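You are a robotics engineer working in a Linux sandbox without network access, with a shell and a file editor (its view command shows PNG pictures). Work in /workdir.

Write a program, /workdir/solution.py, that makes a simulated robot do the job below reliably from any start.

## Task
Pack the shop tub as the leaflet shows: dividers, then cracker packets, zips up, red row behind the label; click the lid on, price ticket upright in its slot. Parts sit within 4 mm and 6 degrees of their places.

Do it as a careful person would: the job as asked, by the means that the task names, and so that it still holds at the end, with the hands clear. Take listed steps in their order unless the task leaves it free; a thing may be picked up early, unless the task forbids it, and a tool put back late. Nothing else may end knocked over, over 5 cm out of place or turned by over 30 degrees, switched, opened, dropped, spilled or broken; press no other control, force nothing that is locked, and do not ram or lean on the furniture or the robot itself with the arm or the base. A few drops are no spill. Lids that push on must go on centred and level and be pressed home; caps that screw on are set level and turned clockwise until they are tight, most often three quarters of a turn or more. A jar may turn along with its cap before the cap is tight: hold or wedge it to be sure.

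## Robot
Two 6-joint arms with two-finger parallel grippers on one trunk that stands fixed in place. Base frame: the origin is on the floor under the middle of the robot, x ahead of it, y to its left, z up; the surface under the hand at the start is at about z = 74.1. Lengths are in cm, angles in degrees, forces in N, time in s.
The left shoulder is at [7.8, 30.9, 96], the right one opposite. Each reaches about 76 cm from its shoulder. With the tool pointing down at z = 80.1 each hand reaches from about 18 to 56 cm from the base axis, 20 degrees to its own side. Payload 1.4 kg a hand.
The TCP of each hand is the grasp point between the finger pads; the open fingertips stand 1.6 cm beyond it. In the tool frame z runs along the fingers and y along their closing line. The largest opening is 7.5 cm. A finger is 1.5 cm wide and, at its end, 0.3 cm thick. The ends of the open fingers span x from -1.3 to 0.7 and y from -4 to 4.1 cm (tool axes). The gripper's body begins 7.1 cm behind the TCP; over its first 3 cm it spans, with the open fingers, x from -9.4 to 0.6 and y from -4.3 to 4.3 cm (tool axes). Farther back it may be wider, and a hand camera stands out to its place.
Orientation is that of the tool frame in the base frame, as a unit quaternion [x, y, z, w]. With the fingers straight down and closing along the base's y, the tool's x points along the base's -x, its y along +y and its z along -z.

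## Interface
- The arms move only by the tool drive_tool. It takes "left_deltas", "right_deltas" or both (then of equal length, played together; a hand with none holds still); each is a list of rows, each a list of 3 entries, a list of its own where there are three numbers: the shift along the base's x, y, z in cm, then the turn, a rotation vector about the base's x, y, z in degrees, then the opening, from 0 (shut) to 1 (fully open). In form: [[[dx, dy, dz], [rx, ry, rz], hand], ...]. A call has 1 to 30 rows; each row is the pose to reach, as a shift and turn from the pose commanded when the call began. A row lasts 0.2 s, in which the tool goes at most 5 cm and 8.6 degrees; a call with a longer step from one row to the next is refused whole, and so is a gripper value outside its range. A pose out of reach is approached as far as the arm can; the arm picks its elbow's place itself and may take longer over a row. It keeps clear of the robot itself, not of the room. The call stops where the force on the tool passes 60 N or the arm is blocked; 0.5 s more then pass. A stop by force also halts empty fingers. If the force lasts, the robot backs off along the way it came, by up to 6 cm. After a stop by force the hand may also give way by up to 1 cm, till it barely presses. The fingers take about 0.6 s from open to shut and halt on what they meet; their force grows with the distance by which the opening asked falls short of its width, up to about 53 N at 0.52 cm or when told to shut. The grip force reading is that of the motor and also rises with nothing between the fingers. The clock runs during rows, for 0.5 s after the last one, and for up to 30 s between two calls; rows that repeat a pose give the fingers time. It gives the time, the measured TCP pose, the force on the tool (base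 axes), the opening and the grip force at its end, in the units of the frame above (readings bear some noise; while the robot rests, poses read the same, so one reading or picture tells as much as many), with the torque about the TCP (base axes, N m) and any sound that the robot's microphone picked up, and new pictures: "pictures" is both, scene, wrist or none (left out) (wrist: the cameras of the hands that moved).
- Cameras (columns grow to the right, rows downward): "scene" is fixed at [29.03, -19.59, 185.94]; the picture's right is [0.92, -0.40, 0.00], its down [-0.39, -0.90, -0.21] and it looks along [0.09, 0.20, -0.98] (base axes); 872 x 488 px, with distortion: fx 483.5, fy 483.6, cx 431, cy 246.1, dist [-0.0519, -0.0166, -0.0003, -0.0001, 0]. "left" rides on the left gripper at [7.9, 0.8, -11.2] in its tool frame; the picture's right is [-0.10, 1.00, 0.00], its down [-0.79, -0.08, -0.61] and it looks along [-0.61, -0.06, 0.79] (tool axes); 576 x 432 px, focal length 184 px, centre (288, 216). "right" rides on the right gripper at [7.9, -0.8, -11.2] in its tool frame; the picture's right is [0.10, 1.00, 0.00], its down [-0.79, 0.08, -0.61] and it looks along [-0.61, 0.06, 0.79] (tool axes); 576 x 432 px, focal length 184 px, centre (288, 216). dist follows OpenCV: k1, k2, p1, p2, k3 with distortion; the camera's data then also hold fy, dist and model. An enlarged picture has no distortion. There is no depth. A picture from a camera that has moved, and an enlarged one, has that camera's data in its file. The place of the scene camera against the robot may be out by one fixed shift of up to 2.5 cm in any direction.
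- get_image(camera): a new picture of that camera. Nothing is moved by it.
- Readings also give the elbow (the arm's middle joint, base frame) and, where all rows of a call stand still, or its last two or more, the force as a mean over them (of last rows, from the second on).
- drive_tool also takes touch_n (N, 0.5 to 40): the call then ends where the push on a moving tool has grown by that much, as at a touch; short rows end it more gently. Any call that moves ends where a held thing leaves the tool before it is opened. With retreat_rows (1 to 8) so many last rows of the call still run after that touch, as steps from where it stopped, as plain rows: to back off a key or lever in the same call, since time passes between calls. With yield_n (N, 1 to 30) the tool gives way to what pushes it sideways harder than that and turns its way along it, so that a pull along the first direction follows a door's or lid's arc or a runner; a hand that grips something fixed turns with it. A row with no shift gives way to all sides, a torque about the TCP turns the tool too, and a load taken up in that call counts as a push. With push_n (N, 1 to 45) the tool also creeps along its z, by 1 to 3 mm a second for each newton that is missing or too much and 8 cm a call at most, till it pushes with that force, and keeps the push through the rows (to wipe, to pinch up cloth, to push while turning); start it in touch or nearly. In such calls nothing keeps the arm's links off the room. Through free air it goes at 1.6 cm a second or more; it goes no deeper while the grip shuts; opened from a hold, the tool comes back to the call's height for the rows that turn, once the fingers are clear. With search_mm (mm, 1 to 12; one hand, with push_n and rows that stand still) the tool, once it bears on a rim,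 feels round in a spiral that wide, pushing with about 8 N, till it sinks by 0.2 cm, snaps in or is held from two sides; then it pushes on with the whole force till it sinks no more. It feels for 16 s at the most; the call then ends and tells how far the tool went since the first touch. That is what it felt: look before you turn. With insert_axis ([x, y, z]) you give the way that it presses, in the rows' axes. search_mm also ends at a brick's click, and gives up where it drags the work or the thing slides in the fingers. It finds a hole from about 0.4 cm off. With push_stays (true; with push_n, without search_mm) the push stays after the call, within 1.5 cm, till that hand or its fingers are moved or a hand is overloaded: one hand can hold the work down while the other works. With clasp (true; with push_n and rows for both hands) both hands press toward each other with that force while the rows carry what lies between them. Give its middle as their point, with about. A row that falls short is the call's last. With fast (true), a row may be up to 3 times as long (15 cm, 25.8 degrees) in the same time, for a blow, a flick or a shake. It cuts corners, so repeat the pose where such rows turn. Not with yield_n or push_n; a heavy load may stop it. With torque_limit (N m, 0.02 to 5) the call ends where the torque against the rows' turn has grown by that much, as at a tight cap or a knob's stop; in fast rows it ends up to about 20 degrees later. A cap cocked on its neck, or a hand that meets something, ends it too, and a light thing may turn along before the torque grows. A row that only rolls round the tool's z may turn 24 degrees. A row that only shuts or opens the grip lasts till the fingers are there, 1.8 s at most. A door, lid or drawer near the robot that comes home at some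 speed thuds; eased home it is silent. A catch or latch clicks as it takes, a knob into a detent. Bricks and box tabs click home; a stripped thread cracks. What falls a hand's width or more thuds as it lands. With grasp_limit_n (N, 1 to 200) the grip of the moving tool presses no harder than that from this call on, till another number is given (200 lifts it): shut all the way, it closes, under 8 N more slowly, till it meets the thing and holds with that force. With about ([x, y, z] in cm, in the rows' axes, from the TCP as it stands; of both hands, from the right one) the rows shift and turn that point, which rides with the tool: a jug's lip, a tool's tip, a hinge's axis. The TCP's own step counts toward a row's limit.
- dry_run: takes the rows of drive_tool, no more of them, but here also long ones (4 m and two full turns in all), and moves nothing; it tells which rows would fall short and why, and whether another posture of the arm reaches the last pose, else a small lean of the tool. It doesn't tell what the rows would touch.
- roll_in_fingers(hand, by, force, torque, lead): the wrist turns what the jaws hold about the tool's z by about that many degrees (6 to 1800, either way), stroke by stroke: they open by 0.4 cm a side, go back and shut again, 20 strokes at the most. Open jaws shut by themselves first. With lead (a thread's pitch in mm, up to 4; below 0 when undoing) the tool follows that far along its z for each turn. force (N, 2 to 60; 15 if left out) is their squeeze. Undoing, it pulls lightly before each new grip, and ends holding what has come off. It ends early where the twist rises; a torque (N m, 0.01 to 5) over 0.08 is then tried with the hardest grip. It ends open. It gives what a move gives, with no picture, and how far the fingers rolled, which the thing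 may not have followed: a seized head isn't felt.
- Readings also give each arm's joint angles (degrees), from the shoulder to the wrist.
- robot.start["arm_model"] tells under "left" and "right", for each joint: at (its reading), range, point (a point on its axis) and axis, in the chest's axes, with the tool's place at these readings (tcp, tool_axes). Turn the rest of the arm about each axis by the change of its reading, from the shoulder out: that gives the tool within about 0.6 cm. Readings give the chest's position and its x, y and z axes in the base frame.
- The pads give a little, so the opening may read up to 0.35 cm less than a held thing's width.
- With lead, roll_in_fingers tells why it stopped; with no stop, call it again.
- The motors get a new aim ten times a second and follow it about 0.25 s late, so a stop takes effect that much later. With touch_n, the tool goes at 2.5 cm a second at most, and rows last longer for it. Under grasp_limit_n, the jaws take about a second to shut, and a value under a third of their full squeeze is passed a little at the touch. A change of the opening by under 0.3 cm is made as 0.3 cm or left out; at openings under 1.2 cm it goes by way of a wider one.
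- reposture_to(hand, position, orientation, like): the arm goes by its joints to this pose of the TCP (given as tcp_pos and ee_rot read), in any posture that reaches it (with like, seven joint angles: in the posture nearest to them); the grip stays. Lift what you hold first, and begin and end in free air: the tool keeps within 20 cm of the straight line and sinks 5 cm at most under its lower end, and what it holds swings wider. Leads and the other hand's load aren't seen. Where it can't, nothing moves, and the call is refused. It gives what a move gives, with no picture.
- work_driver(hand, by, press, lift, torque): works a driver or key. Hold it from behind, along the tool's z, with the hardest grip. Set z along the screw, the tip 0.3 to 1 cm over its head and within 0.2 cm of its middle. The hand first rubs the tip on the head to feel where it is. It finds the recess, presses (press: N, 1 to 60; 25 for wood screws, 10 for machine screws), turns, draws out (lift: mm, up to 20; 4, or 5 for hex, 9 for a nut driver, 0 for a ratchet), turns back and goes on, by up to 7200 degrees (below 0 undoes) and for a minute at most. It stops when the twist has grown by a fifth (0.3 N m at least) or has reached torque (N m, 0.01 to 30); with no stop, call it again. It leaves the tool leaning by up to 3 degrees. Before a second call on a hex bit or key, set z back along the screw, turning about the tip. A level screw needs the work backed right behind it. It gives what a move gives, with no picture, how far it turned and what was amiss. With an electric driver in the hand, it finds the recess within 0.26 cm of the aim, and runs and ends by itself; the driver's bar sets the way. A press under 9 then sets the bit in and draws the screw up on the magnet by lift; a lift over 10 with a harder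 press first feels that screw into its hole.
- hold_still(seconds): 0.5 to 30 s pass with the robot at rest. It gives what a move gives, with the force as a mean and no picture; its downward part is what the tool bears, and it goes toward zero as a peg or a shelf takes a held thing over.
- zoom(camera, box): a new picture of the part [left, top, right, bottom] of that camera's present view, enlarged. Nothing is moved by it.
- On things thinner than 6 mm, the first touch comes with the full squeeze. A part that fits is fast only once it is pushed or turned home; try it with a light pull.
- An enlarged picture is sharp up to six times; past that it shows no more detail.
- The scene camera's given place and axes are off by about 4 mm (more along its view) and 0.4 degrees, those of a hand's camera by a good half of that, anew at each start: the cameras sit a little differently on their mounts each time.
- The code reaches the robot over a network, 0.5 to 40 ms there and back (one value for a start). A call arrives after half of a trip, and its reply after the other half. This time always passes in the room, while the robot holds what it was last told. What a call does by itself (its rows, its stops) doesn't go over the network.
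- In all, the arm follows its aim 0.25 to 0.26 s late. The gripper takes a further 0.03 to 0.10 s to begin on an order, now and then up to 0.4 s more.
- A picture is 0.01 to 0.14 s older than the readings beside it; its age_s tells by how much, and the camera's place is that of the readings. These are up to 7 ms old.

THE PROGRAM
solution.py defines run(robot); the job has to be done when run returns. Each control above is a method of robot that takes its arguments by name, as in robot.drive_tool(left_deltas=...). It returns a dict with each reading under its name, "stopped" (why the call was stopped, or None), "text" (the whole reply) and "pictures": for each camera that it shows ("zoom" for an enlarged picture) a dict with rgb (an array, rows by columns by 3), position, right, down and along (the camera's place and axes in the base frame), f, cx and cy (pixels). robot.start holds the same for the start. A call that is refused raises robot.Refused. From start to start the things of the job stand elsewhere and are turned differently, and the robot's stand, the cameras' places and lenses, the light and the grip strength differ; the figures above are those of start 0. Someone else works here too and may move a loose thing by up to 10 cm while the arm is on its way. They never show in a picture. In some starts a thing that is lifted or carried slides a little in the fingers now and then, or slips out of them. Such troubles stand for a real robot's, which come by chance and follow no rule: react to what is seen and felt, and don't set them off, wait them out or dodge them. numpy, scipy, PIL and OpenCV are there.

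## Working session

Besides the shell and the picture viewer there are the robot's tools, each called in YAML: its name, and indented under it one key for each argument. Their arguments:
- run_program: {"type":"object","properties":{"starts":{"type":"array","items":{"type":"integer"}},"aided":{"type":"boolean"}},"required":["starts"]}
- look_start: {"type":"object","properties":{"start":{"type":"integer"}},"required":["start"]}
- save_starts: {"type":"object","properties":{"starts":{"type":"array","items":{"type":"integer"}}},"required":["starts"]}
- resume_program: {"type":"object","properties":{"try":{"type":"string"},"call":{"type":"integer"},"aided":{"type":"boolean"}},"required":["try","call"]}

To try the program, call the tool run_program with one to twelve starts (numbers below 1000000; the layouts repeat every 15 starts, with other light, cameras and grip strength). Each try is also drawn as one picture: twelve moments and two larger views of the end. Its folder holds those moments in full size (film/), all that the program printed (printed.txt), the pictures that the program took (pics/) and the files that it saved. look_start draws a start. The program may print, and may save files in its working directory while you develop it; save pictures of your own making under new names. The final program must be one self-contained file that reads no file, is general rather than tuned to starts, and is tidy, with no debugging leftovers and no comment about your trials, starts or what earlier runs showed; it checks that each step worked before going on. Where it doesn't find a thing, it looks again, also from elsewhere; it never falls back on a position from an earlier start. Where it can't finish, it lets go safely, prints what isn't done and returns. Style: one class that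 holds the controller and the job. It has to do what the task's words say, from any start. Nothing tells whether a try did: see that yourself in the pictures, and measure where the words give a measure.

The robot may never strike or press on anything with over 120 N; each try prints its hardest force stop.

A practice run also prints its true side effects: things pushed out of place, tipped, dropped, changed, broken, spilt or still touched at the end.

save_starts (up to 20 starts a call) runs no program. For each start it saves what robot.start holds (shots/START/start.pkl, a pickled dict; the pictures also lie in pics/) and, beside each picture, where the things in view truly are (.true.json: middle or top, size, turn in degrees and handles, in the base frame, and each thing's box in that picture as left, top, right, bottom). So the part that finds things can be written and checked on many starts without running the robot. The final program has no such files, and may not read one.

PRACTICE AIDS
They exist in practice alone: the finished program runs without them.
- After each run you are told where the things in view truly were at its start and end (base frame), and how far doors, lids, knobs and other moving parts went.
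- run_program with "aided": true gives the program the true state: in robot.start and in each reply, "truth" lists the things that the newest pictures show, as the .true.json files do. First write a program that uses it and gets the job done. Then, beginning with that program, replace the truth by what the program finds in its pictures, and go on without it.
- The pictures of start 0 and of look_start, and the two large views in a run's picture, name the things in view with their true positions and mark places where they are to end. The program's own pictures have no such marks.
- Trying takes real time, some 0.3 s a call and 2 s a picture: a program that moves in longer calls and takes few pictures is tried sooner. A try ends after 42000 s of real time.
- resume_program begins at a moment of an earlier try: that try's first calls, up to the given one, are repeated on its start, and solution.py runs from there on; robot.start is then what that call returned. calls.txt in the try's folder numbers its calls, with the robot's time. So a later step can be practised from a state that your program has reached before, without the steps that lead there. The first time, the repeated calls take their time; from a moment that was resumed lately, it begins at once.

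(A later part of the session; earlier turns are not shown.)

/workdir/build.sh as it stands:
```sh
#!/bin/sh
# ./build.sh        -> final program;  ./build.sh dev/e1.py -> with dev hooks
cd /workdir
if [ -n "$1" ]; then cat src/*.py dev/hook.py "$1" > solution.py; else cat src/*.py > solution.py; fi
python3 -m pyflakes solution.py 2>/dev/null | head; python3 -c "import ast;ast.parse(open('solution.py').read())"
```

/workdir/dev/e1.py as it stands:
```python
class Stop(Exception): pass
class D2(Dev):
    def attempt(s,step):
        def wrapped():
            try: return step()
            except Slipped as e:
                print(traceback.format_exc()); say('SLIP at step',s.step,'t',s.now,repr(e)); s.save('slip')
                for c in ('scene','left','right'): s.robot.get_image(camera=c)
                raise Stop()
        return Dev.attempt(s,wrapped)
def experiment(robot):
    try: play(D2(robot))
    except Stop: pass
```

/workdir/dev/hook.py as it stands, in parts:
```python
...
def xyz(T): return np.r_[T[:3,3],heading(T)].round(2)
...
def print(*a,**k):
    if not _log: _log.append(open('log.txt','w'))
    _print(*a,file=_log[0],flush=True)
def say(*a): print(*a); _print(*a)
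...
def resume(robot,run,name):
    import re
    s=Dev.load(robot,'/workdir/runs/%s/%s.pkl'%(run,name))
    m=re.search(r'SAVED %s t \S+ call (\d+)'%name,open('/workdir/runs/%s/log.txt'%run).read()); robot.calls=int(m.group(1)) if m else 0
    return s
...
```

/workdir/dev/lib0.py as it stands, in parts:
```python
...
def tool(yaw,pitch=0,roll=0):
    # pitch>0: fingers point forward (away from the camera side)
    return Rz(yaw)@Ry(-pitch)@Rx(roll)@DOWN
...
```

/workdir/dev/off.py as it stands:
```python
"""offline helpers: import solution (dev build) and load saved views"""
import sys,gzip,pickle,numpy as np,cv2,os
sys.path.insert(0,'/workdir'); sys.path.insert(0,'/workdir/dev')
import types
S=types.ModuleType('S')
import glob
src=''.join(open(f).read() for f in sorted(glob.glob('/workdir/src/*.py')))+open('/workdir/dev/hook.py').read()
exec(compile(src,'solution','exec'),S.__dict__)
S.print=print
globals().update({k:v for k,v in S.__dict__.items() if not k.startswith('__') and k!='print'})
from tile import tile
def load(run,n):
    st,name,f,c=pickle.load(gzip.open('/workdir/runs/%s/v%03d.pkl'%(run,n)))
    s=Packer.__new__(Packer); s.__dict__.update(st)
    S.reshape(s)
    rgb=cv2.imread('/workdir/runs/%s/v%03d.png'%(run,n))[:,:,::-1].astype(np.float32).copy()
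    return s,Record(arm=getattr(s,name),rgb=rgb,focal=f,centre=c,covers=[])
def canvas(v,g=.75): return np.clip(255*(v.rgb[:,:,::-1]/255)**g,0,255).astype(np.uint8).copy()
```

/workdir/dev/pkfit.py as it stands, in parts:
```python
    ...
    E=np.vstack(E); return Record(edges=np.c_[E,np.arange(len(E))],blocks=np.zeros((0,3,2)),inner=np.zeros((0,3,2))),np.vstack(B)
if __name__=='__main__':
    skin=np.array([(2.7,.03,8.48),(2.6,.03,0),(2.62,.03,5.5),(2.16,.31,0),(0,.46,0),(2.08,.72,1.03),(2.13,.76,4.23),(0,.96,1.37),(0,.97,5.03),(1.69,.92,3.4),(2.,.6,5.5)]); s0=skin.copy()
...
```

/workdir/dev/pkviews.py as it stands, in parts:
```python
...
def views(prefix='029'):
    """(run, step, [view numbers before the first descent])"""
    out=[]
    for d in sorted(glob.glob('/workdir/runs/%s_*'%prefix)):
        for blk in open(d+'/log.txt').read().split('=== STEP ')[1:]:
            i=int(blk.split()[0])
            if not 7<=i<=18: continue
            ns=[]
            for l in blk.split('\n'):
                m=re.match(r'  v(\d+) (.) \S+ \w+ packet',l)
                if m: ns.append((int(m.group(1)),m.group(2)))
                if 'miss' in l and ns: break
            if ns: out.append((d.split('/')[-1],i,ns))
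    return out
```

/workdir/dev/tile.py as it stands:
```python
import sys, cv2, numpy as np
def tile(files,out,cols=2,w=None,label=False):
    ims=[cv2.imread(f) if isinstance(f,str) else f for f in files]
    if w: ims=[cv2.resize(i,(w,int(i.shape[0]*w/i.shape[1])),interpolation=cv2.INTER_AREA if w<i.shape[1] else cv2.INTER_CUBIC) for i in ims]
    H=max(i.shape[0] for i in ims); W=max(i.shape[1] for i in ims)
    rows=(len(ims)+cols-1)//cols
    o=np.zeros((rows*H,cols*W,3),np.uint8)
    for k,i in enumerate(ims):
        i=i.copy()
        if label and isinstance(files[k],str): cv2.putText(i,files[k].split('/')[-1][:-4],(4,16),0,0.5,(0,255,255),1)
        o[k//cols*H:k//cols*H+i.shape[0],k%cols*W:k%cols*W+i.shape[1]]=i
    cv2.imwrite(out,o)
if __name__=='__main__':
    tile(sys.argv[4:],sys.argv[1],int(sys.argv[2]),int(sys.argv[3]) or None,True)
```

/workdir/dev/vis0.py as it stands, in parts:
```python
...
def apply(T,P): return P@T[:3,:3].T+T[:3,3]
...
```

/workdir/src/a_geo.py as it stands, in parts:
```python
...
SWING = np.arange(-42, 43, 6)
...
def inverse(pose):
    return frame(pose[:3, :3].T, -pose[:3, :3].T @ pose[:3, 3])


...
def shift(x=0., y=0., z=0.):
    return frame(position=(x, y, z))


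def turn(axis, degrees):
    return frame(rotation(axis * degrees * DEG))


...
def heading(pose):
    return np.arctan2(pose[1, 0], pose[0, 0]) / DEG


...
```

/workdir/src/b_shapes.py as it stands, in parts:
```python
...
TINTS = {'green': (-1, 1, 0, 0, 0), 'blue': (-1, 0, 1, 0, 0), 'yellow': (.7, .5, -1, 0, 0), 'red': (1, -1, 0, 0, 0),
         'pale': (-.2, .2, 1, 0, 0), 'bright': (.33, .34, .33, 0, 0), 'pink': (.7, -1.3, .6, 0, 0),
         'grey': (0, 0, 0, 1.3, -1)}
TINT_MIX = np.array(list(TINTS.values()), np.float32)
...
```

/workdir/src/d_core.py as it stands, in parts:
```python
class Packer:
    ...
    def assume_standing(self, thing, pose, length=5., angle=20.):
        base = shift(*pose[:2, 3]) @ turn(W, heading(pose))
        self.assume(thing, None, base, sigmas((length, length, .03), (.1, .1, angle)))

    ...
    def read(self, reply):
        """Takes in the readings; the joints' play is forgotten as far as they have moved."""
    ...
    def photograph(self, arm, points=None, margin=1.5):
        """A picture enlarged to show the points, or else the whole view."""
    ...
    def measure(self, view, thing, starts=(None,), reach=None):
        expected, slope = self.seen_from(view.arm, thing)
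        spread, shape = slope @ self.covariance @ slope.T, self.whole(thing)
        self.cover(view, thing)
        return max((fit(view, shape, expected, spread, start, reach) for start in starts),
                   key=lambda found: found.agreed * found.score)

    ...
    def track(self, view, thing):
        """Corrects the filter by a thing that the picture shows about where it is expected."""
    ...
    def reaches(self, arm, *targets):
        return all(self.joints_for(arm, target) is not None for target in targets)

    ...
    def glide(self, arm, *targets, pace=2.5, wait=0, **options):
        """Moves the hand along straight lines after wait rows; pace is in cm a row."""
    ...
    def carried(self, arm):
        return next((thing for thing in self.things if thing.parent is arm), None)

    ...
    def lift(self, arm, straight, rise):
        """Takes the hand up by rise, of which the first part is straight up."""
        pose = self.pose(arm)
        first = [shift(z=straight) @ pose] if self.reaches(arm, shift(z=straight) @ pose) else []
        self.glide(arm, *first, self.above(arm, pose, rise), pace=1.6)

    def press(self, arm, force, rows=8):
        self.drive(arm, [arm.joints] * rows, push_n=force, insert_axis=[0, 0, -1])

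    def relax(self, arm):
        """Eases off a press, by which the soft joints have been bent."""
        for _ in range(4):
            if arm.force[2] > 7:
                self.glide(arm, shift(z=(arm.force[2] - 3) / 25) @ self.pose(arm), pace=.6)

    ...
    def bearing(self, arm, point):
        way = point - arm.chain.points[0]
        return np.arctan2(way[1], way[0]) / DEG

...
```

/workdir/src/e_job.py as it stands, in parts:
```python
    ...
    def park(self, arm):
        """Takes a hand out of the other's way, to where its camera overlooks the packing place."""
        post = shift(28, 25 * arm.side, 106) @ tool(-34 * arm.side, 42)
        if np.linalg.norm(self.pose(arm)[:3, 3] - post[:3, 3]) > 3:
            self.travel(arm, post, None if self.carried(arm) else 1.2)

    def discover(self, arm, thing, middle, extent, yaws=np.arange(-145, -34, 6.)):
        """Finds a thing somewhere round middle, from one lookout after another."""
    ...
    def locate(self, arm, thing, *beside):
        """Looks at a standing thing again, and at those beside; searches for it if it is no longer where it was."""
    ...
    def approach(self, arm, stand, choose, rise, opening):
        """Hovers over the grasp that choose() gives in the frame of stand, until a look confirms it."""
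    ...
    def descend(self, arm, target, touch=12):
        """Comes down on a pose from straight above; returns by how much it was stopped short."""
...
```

resume_program:
  try: "029_start18"
  call: 455

```text
start 18: the program ran to its end; ended at 714 s after 54 calls; force stops 0; side effects: none; picture: runs/033_start18/film.png
truly, at the start (base frame, cm): shop tub middle [57.9, 5.0, 78.4], turned -95.0 degrees; red cracker packet middle [50.2, -17.9, 78.4], turned -96.0 degrees; red cracker packet middle [60.8, -12.0, 78.4], turned -96.0 degrees; red cracker packet middle [44.5, -24.4, 78.4], turned -96.0 degrees; orange cracker packet middle [46.0, -10.4, 78.4], turned -96.0 degrees; orange cracker packet middle [59.3, -26.0, 78.4], turned -96.0 degrees; orange cracker packet middle [55.1, -18.5, 78.4], turned -96.0 degrees; green cracker packet middle [55.9, -11.5, 78.4], turned -96.0 degrees; green cracker packet middle [45.3, -17.4, 78.4], turned -96.0 degrees; green cracker packet middle [54.4, -25.5, 78.4], turned -96.0 degrees; white cracker packet middle [60.1, -19.0, 78.4], turned -96.0 degrees; white cracker packet middle [51.0, -10.9, 78.4], turned -96.0 degrees; white cracker packet middle [49.5, -24.9, 78.4], turned -96.0 degrees; short divider middle [45.9, 32.4, 76.8], turned -118.0 degrees; short divider middle [48.2, 31.2, 76.8], turned -118.0 degrees; long divider middle [50.4, 30.0, 76.8], turned -118.0 degrees
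truly, at the end (base frame, cm): shop tub middle [33.2, -0.4, 78.4], turned -89.0 degrees; red cracker packet middle [28.8, -0.6, 78.2], turned -89.0 degrees; red cracker packet middle [28.7, 5.5, 78.2], turned -88.0 degrees; red cracker packet middle [29.0, -6.7, 78.2], turned -89.0 degrees; orange cracker packet middle [31.9, -6.7, 78.2], turned -88.0 degrees; orange cracker packet middle [31.7, 5.6, 78.2], turned -89.0 degrees; orange cracker packet middle [31.9, -0.5, 78.2], turned -88.0 degrees; green cracker packet middle [34.9, -0.5, 78.2], turned -89.0 degrees; green cracker packet middle [35.1, -6.7, 78.2], turned -89.0 degrees; green cracker packet middle [34.6, 5.8, 78.2], turned -89.0 degrees; white cracker packet middle [37.7, 5.8, 78.2], turned -89.0 degrees; white cracker packet middle [37.9, -6.6, 78.2], turned -89.0 degrees; white cracker packet middle [37.8, -0.4, 78.2], turned -89.0 degrees; short divider middle [33.4, -3.6, 76.6], turned -179.0 degrees; short divider middle [33.2, 2.7, 76.6], turned -179.0 degrees; long divider middle [36.2, -0.3, 76.6], turned -89.0 degrees
force 5 yaw -90 tilt 42 z -0.25 [-0.1 -0.1  2.9] [3.1 1.1 2.7] hand [-2.5  -0.25 -1.15] lid [ 0.13 -0.13  0.    0.17]
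force 5 yaw -90 tilt 44 z -0.21 [-1.6 -0.4  3.5] [2.2 0.3 1.8] hand [-2.51 -0.04 -0.98] lid [ 0.06 -0.02  0.    0.23]
force 5 yaw -90 tilt 40 z -0.11 [0.6 0.2 4.4] [0.9 0.1 4.7] hand [-2.46 -0.07 -1.12] lid [ 0.09 -0.09  0.   -0.11]
force 5 yaw -90 tilt 40 z -0.19 [-2.  -0.4  3. ] [ 3.6 -0.4  4.3] hand [-2.56 -0.16 -1.09] lid [ 0.13 -0.05  0.    0.01]
force 5 yaw -90 tilt 48 z -0.17 [-2.   0.3  2.9] [ 0.8 -0.6  3.8] hand [-2.06 -0.17 -0.26] lid [-0.05  0.05  0.   -0.04]
force 5 yaw -90 tilt 38 z -0.14 [-2.8 -1.4  3.9] [-0.5 -0.6  3.9] hand [-2.65 -0.03 -1.09] lid [0.04 0.01 0.   0.  ]
real 63 s
```

```bash
cd /workdir && cat > dev/e2.py <<'EOF'
def experiment(robot):
    s=resume(robot,'029_start18','s19'); arm,lid=s.left,s.lid
    s.park(s.right); s.discover(arm, lid, s.pose(lid)[:2, 3], (12, 12), heading(s.pose(lid)) + SWING)
    def drag(spot,dist,force,g=0.,t0=0,yaw=-90,pitch=15):
        inward=-turn(W, s.bearing(arm, s.pose(lid)[:3, 3]))[:3, 0]; way=inward*dist
        def choose():
            pose = s.pose(lid); point = apply(pose, spot)
            for tilt in range(t0, 69, 2):
                lean = turn(W, s.bearing(arm, point)) @ turn(V, -tilt) @ tool(yaw, pitch)
                up=lean[:3,1]*np.sign(lean[2,1]+1e-6)
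                hand = shift(*(point - 1.6 * lean[:3, 2]-up*g/2)) @ lean
                if s.reaches(arm, shift(z=1.5) @ hand, shift(z=-.6) @ hand, shift(*way) @ hand):
                    s.tilt=tilt; return inverse(pose) @ hand
        try: grasp = s.approach(arm, lid, choose, 4., g)
        except OutOfReach: say('out of reach',spot); return
        p0=xyz(s.pose(lid))
        s.descend(arm, shift(z=-.5) @ s.pose(lid) @ grasp, 5)
        start = s.pose(arm); s.press(arm,force); z=s.pose(arm)[2,3]-(s.pose(lid)@grasp)[2,3]; F0=arm.force
        s.photograph(arm,apply(s.pose(arm),[(0,0,1.6)]),3.)
        s.glide(arm, shift(*way) @ s.pose(arm), pace=.4, wait=1, push_n=force, insert_axis=[0, 0, -1]); F=arm.force; d=(s.pose(arm)-start)[:3,3]
        n=s.n; s.assume_standing(lid, s.pose(lid), 1.2, 7.); s.relax(arm); s.lift(arm, 2, 7); s.locate(arm, lid)
        say('v',n,'g',g,'tilt',s.tilt,'z %.2f'%z,F,'hand',d,'lid',xyz(s.pose(lid))-p0)
    drag((-2.4,0,2.9),4,3,1.8); drag((-2.4,0,2.9),4,3,0.); drag((0,0,2.9),4,3,1.8); drag((0,-4,.9),3,4,t0=40); drag((0,-4,.9),3,4,t0=34); drag((0,-4,.9),3,4); drag((0,1.5,2.),5,1.5)
EOF
./build.sh dev/e2.py
```

```text
(no output)
```

resume_program:
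  try: "029_start18"
  call: 455

```text
start 18: the program ran to its end; ended at 728 s after 71 calls; force stops 0; side effects: none; picture: runs/034_start18/film.png
truly, at the start (base frame, cm): shop tub middle [57.9, 5.0, 78.4], turned -95.0 degrees; red cracker packet middle [50.2, -17.9, 78.4], turned -96.0 degrees; red cracker packet middle [60.8, -12.0, 78.4], turned -96.0 degrees; red cracker packet middle [44.5, -24.4, 78.4], turned -96.0 degrees; orange cracker packet middle [46.0, -10.4, 78.4], turned -96.0 degrees; orange cracker packet middle [59.3, -26.0, 78.4], turned -96.0 degrees; orange cracker packet middle [55.1, -18.5, 78.4], turned -96.0 degrees; green cracker packet middle [55.9, -11.5, 78.4], turned -96.0 degrees; green cracker packet middle [45.3, -17.4, 78.4], turned -96.0 degrees; green cracker packet middle [54.4, -25.5, 78.4], turned -96.0 degrees; white cracker packet middle [60.1, -19.0, 78.4], turned -96.0 degrees; white cracker packet middle [51.0, -10.9, 78.4], turned -96.0 degrees; white cracker packet middle [49.5, -24.9, 78.4], turned -96.0 degrees; short divider middle [45.9, 32.4, 76.8], turned -118.0 degrees; short divider middle [48.2, 31.2, 76.8], turned -118.0 degrees; long divider middle [50.4, 30.0, 76.8], turned -118.0 degrees
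truly, at the end (base frame, cm): shop tub middle [33.2, -0.4, 78.4], turned -89.0 degrees; red cracker packet middle [28.8, -0.6, 78.2], turned -89.0 degrees; red cracker packet middle [28.7, 5.5, 78.2], turned -88.0 degrees; red cracker packet middle [29.0, -6.7, 78.2], turned -89.0 degrees; orange cracker packet middle [31.9, -6.7, 78.2], turned -88.0 degrees; orange cracker packet middle [31.7, 5.6, 78.2], turned -89.0 degrees; orange cracker packet middle [31.9, -0.5, 78.2], turned -88.0 degrees; green cracker packet middle [34.9, -0.5, 78.2], turned -89.0 degrees; green cracker packet middle [35.1, -6.7, 78.2], turned -89.0 degrees; green cracker packet middle [34.6, 5.8, 78.2], turned -89.0 degrees; white cracker packet middle [37.7, 5.8, 78.2], turned -89.0 degrees; white cracker packet middle [37.9, -6.6, 78.2], turned -89.0 degrees; white cracker packet middle [37.8, -0.4, 78.2], turned -89.0 degrees; short divider middle [33.4, -3.6, 76.6], turned -179.0 degrees; short divider middle [33.2, 2.7, 76.6], turned -179.0 degrees; long divider middle [36.2, -0.3, 76.6], turned -89.0 degrees
v 196 g 1.8 tilt 54 z -0.37 [3.2 0.7 3.3] hand [-2.76  0.   -0.51] lid [-0.33 -0.37  0.01  0.86]
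v 199 g 0.0 tilt 54 z -0.22 [ 0.9 -0.6  1.6] hand [-3.53 -0.14 -1.97] lid [ 0.04 -0.03  0.01 -0.14]
v 202 g 1.8 tilt 54 z -0.39 [2.6 0.4 2.8] hand [-2.7  -0.22 -0.34] lid [-2.67 -0.13  0.01 -0.33]
v 205 g 0.0 tilt 40 z -0.16 [1.8 0.1 3.8] hand [-1.68 -0.09 -0.28] lid [ 0.08 -0.14  0.    0.02]
v 208 g 0.0 tilt 34 z -0.13 [ 3.1 -0.2  2.2] hand [-1.68 -0.01 -0.27] lid [-0.17  0.11  0.   -0.02]
v 211 g 0.0 tilt 32 z -0.16 [ 3.1 -0.8  2.3] hand [-1.5  -0.23 -0.21] lid [-0.31 -0.2   0.   -0.32]
v 214 g 0.0 tilt 48 z 0.04 [1.6 0.6 3. ] hand [-4.27 -0.15  0.01] lid [-4.8  -0.11  0.   -1.34]
real 77 s
```

```bash
cd /workdir && python3 - <<'EOF'
import re
t=open('dev/e2.py').read()
t=re.sub(r"    drag\(\(-2.4,0,2.9.*","    drag((0,1.5,2.4),3,1.5,t0=66); drag((0,1.5,2.4),3,1.5,t0=62); drag((0,1.5,2.4),3,1.5,t0=58); drag((0,1.5,2.4),3,1.5,t0=54); drag((0,-4,.9),3,4,t0=20);  drag((0,1.5,2.),9,1.5); drag((0,-4,.9),3,4)",t)
open('dev/e2.py','w').write(t)
EOF
./build.sh dev/e2.py; R=runs/034_start18; python3 dev/tile.py dev/t.png 3 450 $R/v196.png $R/v202.png $R/v214.png
```

```text
(no output)
```

resume_program:
  try: "029_start18"
  call: 455

```text
start 18: the program ran to its end; ended at 668 s after 24 calls; force stops 0; side effects: none; picture: runs/035_start18/film.png
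truly, at the start (base frame, cm): shop tub middle [57.9, 5.0, 78.4], turned -95.0 degrees; red cracker packet middle [50.2, -17.9, 78.4], turned -96.0 degrees; red cracker packet middle [60.8, -12.0, 78.4], turned -96.0 degrees; red cracker packet middle [44.5, -24.4, 78.4], turned -96.0 degrees; orange cracker packet middle [46.0, -10.4, 78.4], turned -96.0 degrees; orange cracker packet middle [59.3, -26.0, 78.4], turned -96.0 degrees; orange cracker packet middle [55.1, -18.5, 78.4], turned -96.0 degrees; green cracker packet middle [55.9, -11.5, 78.4], turned -96.0 degrees; green cracker packet middle [45.3, -17.4, 78.4], turned -96.0 degrees; green cracker packet middle [54.4, -25.5, 78.4], turned -96.0 degrees; white cracker packet middle [60.1, -19.0, 78.4], turned -96.0 degrees; white cracker packet middle [51.0, -10.9, 78.4], turned -96.0 degrees; white cracker packet middle [49.5, -24.9, 78.4], turned -96.0 degrees; short divider middle [45.9, 32.4, 76.8], turned -118.0 degrees; short divider middle [48.2, 31.2, 76.8], turned -118.0 degrees; long divider middle [50.4, 30.0, 76.8], turned -118.0 degrees
truly, at the end (base frame, cm): shop tub middle [33.2, -0.4, 78.4], turned -89.0 degrees; red cracker packet middle [28.8, -0.6, 78.2], turned -89.0 degrees; red cracker packet middle [28.7, 5.5, 78.2], turned -88.0 degrees; red cracker packet middle [29.0, -6.7, 78.2], turned -89.0 degrees; orange cracker packet middle [31.9, -6.7, 78.2], turned -88.0 degrees; orange cracker packet middle [31.7, 5.6, 78.2], turned -89.0 degrees; orange cracker packet middle [31.9, -0.5, 78.2], turned -88.0 degrees; green cracker packet middle [34.9, -0.5, 78.2], turned -89.0 degrees; green cracker packet middle [35.1, -6.7, 78.2], turned -89.0 degrees; green cracker packet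 middle [34.6, 5.8, 78.2], turned -89.0 degrees; white cracker packet middle [37.7, 5.8, 78.2], turned -89.0 degrees; white cracker packet middle [37.9, -6.6, 78.2], turned -89.0 degrees; white cracker packet middle [37.8, -0.4, 78.2], turned -89.0 degrees; short divider middle [33.4, -3.6, 76.6], turned -179.0 degrees; short divider middle [33.2, 2.7, 76.6], turned -179.0 degrees; long divider middle [36.2, -0.3, 76.6], turned -89.0 degrees
out of reach (0, 1.5, 2.4)
out of reach (0, 1.5, 2.4)
out of reach (0, 1.5, 2.4)
out of reach (0, 1.5, 2.4)
v 196 g 0.0 tilt 44 z -0.22 [ 1.9 -0.5  3.9] hand [-1.67 -0.22 -0.24] lid [ 0.06 -0.22  0.    0.43]
out of reach (0, 1.5, 2.0)
v 199 g 0.0 tilt 44 z -0.20 [ 2.5 -0.4  4.4] hand [-1.74 -0.06 -0.15] lid [-0.02  0.12  0.    0.09]
real 27 s
```

View /workdir/dev/t.png

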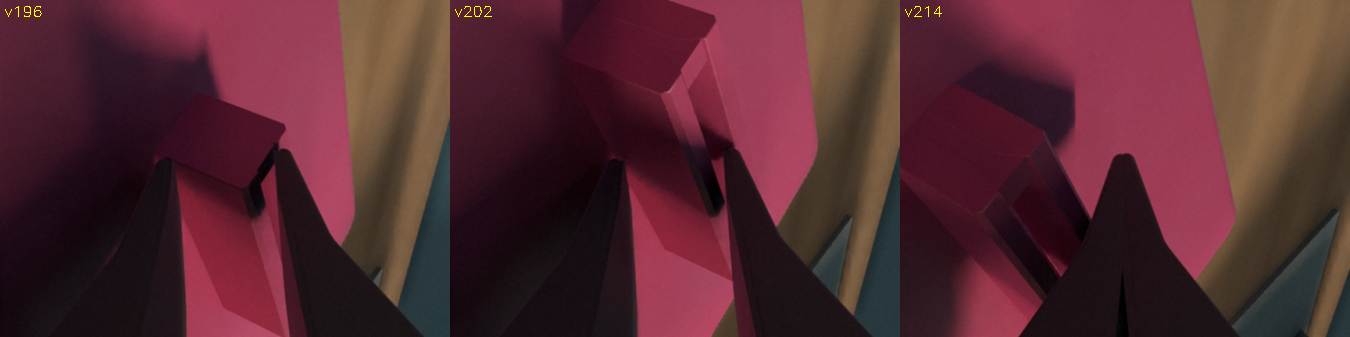

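```bash
cd /workdir/dev && cat > tinteval.py <<'EOF'
from off import *
import re
def collect(pattern,per=4,prefix='029'):
    out=[]
    for d in sorted(glob.glob('/workdir/runs/%s_*'%prefix)):
        ns=[int(m) for m in re.findall(r'  v(\d+) . (?:track|JOLT) '+pattern,open(d+'/log.txt').read())]
        out+=[(d.split('/')[-1],ns[k]) for k in np.unique(np.linspace(0,len(ns)-1,per).astype(int))] if ns else []
    return out
if __name__=='__main__':
    items=[]
    for run,n in collect('long divider',8):
        s,v=load(run,n); part=s.carried(s.left)
        if part is None: continue
        s.track(v,s.tub); items.append((run,s,v,part))
    base=S.channels; mix0=S.TINT_MIX.copy(); Y=list(TINTS).index('yellow')
    def variant(name,fn):
        S.channels=lambda rgb: np.concatenate([base(rgb),fn(rgb)[...,None]],-1)
        S.TINT_MIX=np.c_[mix0,np.zeros(len(mix0))].astype(np.float32); S.TINT_MIX[Y]=0; S.TINT_MIX[Y,-1]=1
        R={}
        for run,s,v,part in items: R.setdefault(run[-2:],[]).append(s.measure(v,part).score)
        print('%-10s'%name,' '.join('%s:%.2f/%.2f'%(k,np.mean(x),np.min(x)) for k,x in R.items()))
    lin=lambda c:.7*c[...,0]+.5*c[...,1]-c[...,2]
    variant('linear',lin)
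    variant('log',lambda c:60*np.log((c[...,0]+c[...,1]+30)/(2*c[...,2]+30)))
    variant('sat',lambda c:200*((c[...,0]+c[...,1])/2-c[...,2])/((c[...,0]+c[...,1])/2+25))
    variant('lin.6',lambda c:.3*c[...,0]+.3*c[...,1]-c[...,2])
    variant('lin.4',lambda c:1.3*(.2*c[...,0]+.2*c[...,1]-c[...,2]))
EOF
python3 tinteval.py
```

```text
linear     15:0.74/0.60 16:0.82/0.69 17:0.84/0.72 18:0.83/0.77 21:0.79/0.71 22:0.55/0.50 23:0.79/0.69 24:0.60/0.40 25:0.77/0.50 26:0.81/0.68 28:0.63/0.56 29:0.82/0.66
log        15:0.65/0.51 16:0.63/0.54 17:0.69/0.56 18:0.55/0.44 21:0.54/0.36 22:0.69/0.52 23:0.68/0.55 24:0.70/0.61 25:0.57/0.46 26:0.63/0.52 28:0.53/0.38 29:0.53/0.37
sat        15:0.67/0.59 16:0.61/0.49 17:0.69/0.55 18:0.61/0.54 21:0.57/0.48 22:0.67/0.49 23:0.72/0.59 24:0.75/0.66 25:0.59/0.47 26:0.66/0.54 28:0.52/0.40 29:0.60/0.51
lin.6      15:0.69/0.56 16:0.72/0.57 17:0.72/0.59 18:0.66/0.54 21:0.67/0.55 22:0.69/0.63 23:0.63/0.44 24:0.72/0.56 25:0.64/0.58 26:0.66/0.50 28:0.57/0.42 29:0.60/0.48
lin.4      15:0.71/0.62 16:0.66/0.56 17:0.71/0.60 18:0.59/0.47 21:0.59/0.51 22:0.66/0.42 23:0.63/0.52 24:0.66/0.55 25:0.56/0.48 26:0.61/0.53 28:0.51/0.45 29:0.56/0.46
```

```bash
cd /workdir && ls && wc -l src/* && cat build.sh && cat src/a_geo.py src/b_shapes.py
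```

```text
build.sh
dev
pics
runs
shots
solution.py
src
start0
  127 src/a_geo.py
  149 src/b_shapes.py
  165 src/c_vision.py
  392 src/d_core.py
  528 src/e_job.py
   16 src/z_end.py
 1377 total
#!/bin/sh
# ./build.sh        -> final program;  ./build.sh dev/e1.py -> with dev hooks
cd /workdir
if [ -n "$1" ]; then cat src/*.py dev/hook.py "$1" > solution.py; else cat src/*.py > solution.py; fi
python3 -m pyflakes solution.py 2>/dev/null | head; python3 -c "import ast;ast.parse(open('solution.py').read())"
"""Packs the shop tub: dividers, cracker packets, lid and price ticket.

Every thing is an edge model that is fitted to the hand cameras' pictures. One Kalman filter holds
the places of the things together with the arms' hidden errors, so each look also calibrates the
arm that took it. Lengths are in cm at the things' nominal size; their common scale is estimated.
"""
from contextlib import suppress
from functools import partial
from types import SimpleNamespace as Record

import cv2
import numpy as np
from scipy.ndimage import gaussian_filter1d
from scipy.optimize import linear_sum_assignment
from scipy.spatial import ConvexHull

U, V, W = np.eye(3)
ZERO = np.zeros(3)
DEG = np.pi / 180
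ORIGIN = np.array([45., 0., 74.])
JOINTS = [0, 1, 3, 4, 5, 6]
OPEN, EMPTY = 7.5, .025
SWING = np.arange(-42, 43, 6)


# ---------------------------------------------------------------- geometry

def frame(rotation=np.eye(3), position=ZERO):
    pose = np.eye(4)
    pose[:3, :3], pose[:3, 3] = rotation, position
    return pose


def inverse(pose):
    return frame(pose[:3, :3].T, -pose[:3, :3].T @ pose[:3, 3])


def rotation(vector):
    return cv2.Rodrigues(np.asarray(vector, float))[0]


def turn_vector(matrix):
    sine = (matrix - matrix.T)[[2, 0, 1], [1, 2, 0]] / 2
    if np.trace(matrix) < 2.9:
        return cv2.Rodrigues(np.ascontiguousarray(matrix))[0].ravel()
    return sine * (1 + sine @ sine / 6)


def twist(six):
    return frame(rotation(six[3:]), six[:3])


def untwist(pose):
    return np.r_[pose[:3, 3], turn_vector(pose[:3, :3])]


def shift(x=0., y=0., z=0.):
    return frame(position=(x, y, z))


def turn(axis, degrees):
    return frame(rotation(axis * degrees * DEG))


def apply(pose, points):
    return np.asarray(points, float) @ pose[:3, :3].T + pose[:3, 3]


def heading(pose):
    return np.arctan2(pose[1, 0], pose[0, 0]) / DEG


def blend(start, end, part):
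    six = untwist(inverse(start) @ end)
    return start @ twist(six * part)


def from_quaternion(q):
    q = np.array(q, float) / np.linalg.norm(q)
    sine = np.linalg.norm(q[:3])
    return rotation(q[:3] / max(sine, 1e-9) * 2 * np.arctan2(sine, q[3]))


def tool(yaw=0., pitch=0., roll=0.):
    """Fingers down, camera behind; pitch leans them away from the camera, roll to its left."""
    return turn(W, yaw) @ turn(U, roll) @ turn(V, -pitch) @ frame(np.diag([-1., 1., -1.]))


def sigmas(length, angle):
    return np.r_[np.broadcast_to(length, 3), np.broadcast_to(angle, 3) * DEG]


def box_points(box):
    """A lattice over a box that is given as three (low, high) pairs."""
    axes = [np.linspace(low, high, 2 + int((high - low) / 2.5)) for low, high in box]
    return np.stack(np.meshgrid(*axes), -1).reshape(-1, 3)


def forward(chain, joints, jacobian=False):
    pose, axes, points = np.eye(4), [], []
    for axis, point, angle in zip(chain.axes, chain.points, (joints - chain.zero) * DEG):
        axes.append(pose[:3, :3] @ axis)
        points.append(pose[:3, :3] @ point + pose[:3, 3])
        about = rotation(axis * angle)
        pose = pose @ frame(about, point - about @ point)
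    pose = pose @ chain.tool
    if not jacobian:
        return pose
    return pose, np.vstack([np.cross(axes, pose[:3, 3] - points).T, np.transpose(axes)])


def solve_joints(chain, target, joints, limits):
    """The joints nearest to the target pose, and the miss in cm."""
    weight = np.array([1, 1, 1, 20, 20, 20.])
    for _ in range(40):
        pose, jacobian = forward(chain, joints, True)
        miss = weight * np.r_[target[:3, 3] - pose[:3, 3], turn_vector(target[:3, :3] @ pose[:3, :3].T)]
        if np.linalg.norm(miss) < .003:
            break
        jacobian = jacobian * weight[:, None]
        step = np.linalg.solve(jacobian.T @ jacobian + .3 * np.eye(6), jacobian.T @ miss) / DEG
        moved = np.clip(joints + step * min(1, 25 / np.abs(step).max()), *limits.T)
        if np.abs(moved - joints).max() < .002:
            break
        joints = moved
    return joints, np.linalg.norm(miss)


# ---------------------------------------------------------------- edge models
# A thing's axes: u along its length, v across (the tub's label faces -v), w up from its foot.

# A tint mixes red, green, blue, and the least and the greatest of the three.
TINTS = {'green': (-1, 1, 0, 0, 0), 'blue': (-1, 0, 1, 0, 0), 'yellow': (.7, .5, -1, 0, 0), 'red': (1, -1, 0, 0, 0),
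         'pale': (-.2, .2, 1, 0, 0), 'bright': (.33, .34, .33, 0, 0), 'pink': (.7, -1.3, .6, 0, 0),
         'grey': (0, 0, 0, 1.3, -1)}
TINT_MIX = np.array(list(TINTS.values()), np.float32)
POINT, ALONG, FACE, OTHER = (slice(k, k + 3) for k in (0, 3, 6, 9))
TINT, BAR, WEIGHT, RADIUS, ROUGH = range(12, 17)

TUB = Record(length=9.44, width=5.98, height=9.64, floor=.32, groove=3.02, row=2.91, cell=6.1)
PLATE = Record(long=9.085, short=5.615, height=5.3, half=.1)
PACKET = Record(width=2.7, half=1.01, height=8.48,
                skin=[(2.76, .03, 8.48), (2.6, .03, -.03), (2.16, .31, 0), (0, .46, 0), (2.08, .72, 1.03),
                      (2.13, .76, 4.23), (0, .96, 1.37), (0, .97, 5.03), (1.69, .92, 3.4)])
TRAY = Record(pitch=6.85, row=4.81, foot=.585, height=3.44)
RACK = Record(pitch=2.5, foot=.585, height=1.73, length=4.13)
TICKET = Record(width=2.92, half=.1, height=4.83)
LID = Record(length=9.8, width=6.35, height=.9, ridge=3.53, half=.77, top=2.9, seat=9.15, floor=1.7)
COLOURS = {'red': (.07, .0), 'orange': (.05, -.04), 'green': (-.03, -.05), 'white': (0, 0)}


def edge(start, end, face, tint, other=ZERO, bar=0., weight=1., radius=0., rough=.05, step=.5):
    """Samples of an edge whose tint falls toward face; with other, only where it is an outline."""
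    start, end = np.array(start, float), np.array(end, float)
    length = np.linalg.norm(end - start)
    count = max(1, round(length / step))
    points = start + (end - start) * ((np.arange(count) + .5) / count)[:, None]
    rest = np.r_[(end - start) / length, face, other, list(TINTS).index(tint), bar, weight, radius, rough]
    return np.c_[points, np.tile(rest, (count, 1))]


def model(edges=(), blocks=(), convex=False):
    """Edge samples, and the solid blocks (u0, u1, v0, v1, w0, w1) that hide what lies behind."""
    blocks = np.sort(np.array(blocks, float).reshape(-1, 3, 2), axis=2)
    return Record(edges=np.vstack([np.zeros((0, 17)), *edges]), blocks=blocks, inner=blocks[:0] if convex else blocks)


def placed(shape, pose):
    edges = shape.edges.copy()
    edges[:, POINT] = apply(pose, edges[:, POINT])
    for part in (ALONG, FACE, OTHER):
        edges[:, part] = edges[:, part] @ pose[:3, :3].T
    return model([edges], apply(pose, shape.blocks.transpose(0, 2, 1)).transpose(0, 2, 1), not len(shape.inner))


def joined(*shapes):
    return model([shape.edges for shape in shapes], np.vstack([shape.blocks for shape in shapes]))


def plate_model(length, height, tint, tops, bottoms, notches=()):
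    half, edges = PLATE.half, []
    for side in (-1, 1):
        v = side * half
        edges += [edge((a, 0, height), (b, 0, height), side * V, tint, radius=.085) for a, b in tops]
        edges += [edge((a, v, 0), (b, v, 0), -W, tint, side * V, weight=.6) for a, b in bottoms]
        for end in (-1, 1):
            edges.append(edge((end * length, v, .5), (end * length, v, height - .5), end * U, tint, side * V, step=.3))
            edges += [edge((u - end * .15, v, low), (u - end * .15, v, high), end * U, tint, side * V, weight=.5)
                      for u, low, high in notches]
    return model(edges, [(-length, length, -half, half, 0, height)])


def long_model():
    return plate_model(PLATE.long, PLATE.height, 'yellow', [(-8.7, 8.7)], [(-8.6, -3.6), (-2.4, 2.4), (3.6, 8.6)],
                       [(u, .5, 2.5) for u in (-TUB.groove, TUB.groove)])


def short_model():
    return plate_model(PLATE.short, PLATE.height, 'blue', [(-5.3, -3.4), (-2.4, -.5), (.5, 2.4), (3.4, 5.3)],
                       [(-5.2, 5.2)], [(u, 2.9, 4.8) for u in (-TUB.row, 0, TUB.row)])


def ticket_model():
    return plate_model(TICKET.width, TICKET.height, 'pale', [(-2.7, 2.7)], [(-2.7, 2.7)])


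def rack_model():
    edges, blocks = [], []
    for slot in range(-3, 3):
        for side in (-1, 1):
            near, far = (slot * RACK.pitch + side * v for v in (.165, .853))
            blocks.append((-RACK.length, RACK.length, near, far, 0, RACK.height))
            edges += [edge((-3.8, v, RACK.height), (3.8, v, RACK.height), face, 'bright', weight=.3, step=.9)
                      for v, face in ((near, -side * V), (far, side * V))]
    return model(edges, blocks)


def tray_model():
    length, outer, inner, top, edges, blocks = 10.42, 1.617, 1.139, TRAY.height, [], []
    for row in range(4):
        v = (row - 1.5) * TRAY.row
        for side in (-1, 1):
            edges.append(edge((-length, v + side * outer, top), (length, v + side * outer, top), side * V, 'green',
                              step=.7))
            edges += [edge((u - 2.9, v + side * inner, top), (u + 2.9, v + side * inner, top), -side * V, 'green',
                           step=.7) for u in (-TRAY.pitch, 0, TRAY.pitch)]
            edges += [edge((side * u, v - 1, top), (side * u, v + 1, top), side * face, 'green')
                      for u, face in ((3.08, -U), (3.70, U), (9.82, -U), (length, U))]
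            blocks += [(-length, length, v + side * inner, v + side * outer, 0, top),
                       (side * 9.82, side * length, v - outer, v + outer, 0, top)]
    return model(edges, blocks)


def packet_model():
    """A pillow: wherever its skin turns away from the eye, it shows greyer than what lies behind."""
    width, half, height = PACKET.width, PACKET.half, PACKET.height
    skin = [(end * u, side * v, w) for u, v, w in PACKET.skin for end in (-1, 1) for side in (-1, 1)]
    hull, edges = ConvexHull(skin), []
    for face, corners in enumerate(hull.simplices):
        for k, other in enumerate(hull.neighbors[face]):
            normals = hull.equations[[face, other], :3]
            if face < other and normals[0] @ normals[1] < .999:
                start, end = hull.points[np.delete(corners, k)]
                edges.append(edge(start, end, normals[0], 'grey', normals[1], rough=.09, step=.35))
    return model(edges, [(-2.2, 2.2, -half, half, 0, 6.4), (-width, width, -.4, .4, 0, height)], True)


def tub_model():
    length, width, edges = 9.33, 5.845, []
    for side in (-1, 1):
        for w, weight in ((9.546, 1.), (.15, .5)):
            edges.append(edge((-9, side * width, w), (9, side * width, w), V, 'pale', bar=.2, weight=weight))
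            edges.append(edge((side * length, -5.5, w), (side * length, 5.5, w), U, 'pale', bar=.2, weight=weight))
        edges.append(edge((side * 4.18, -6, 1.2), (side * 4.18, -6, 3.5), side * U, 'red', step=.3))
        edges.append(edge((-3.9, -6, 2.35 + side * 1.45), (3.9, -6, 2.35 + side * 1.45), side * W, 'red'))
    return model(edges, [(-4.1, 4.1, -5.97, -5.87, 1., 3.7)])


def lid_model():
    radius, edges = .35, []
    length, width = LID.length - radius, LID.width - radius
    for side in (-1, 1):
        for w, face in ((LID.height - radius, W), (radius, -W)):
            edges.append(edge((-9, side * width, w), (9, side * width, w), side * V, 'pink', face, radius=radius))
            edges.append(edge((side * length, -5.6, w), (side * length, 5.6, w), side * U, 'pink', face, radius=radius))
    return model(edges, [(-LID.length, LID.length, -LID.width, LID.width, 0, LID.height),
                         (-LID.ridge, LID.ridge, -LID.half, LID.half, LID.height, LID.top)], True)


def hand_model(opening):
    levels = [(1.7, .4, -1.6, .45), (.4, -.9, -2.7, .7), (-.9, -2.4, -3.9, 1.25), (-2.4, -4, -5.2, 1.8),
              (-4, -5.6, -6.5, 2.4)]
    blocks = [(back, .75, side * (opening / 2 - .05), side * (opening / 2 + thick), low, high)
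              for low, high, back, thick in levels for side in (-1, 1)]
    return model([], blocks + [(-9.4, .8, -5.5, 5.5, -20, -5.6)])
```

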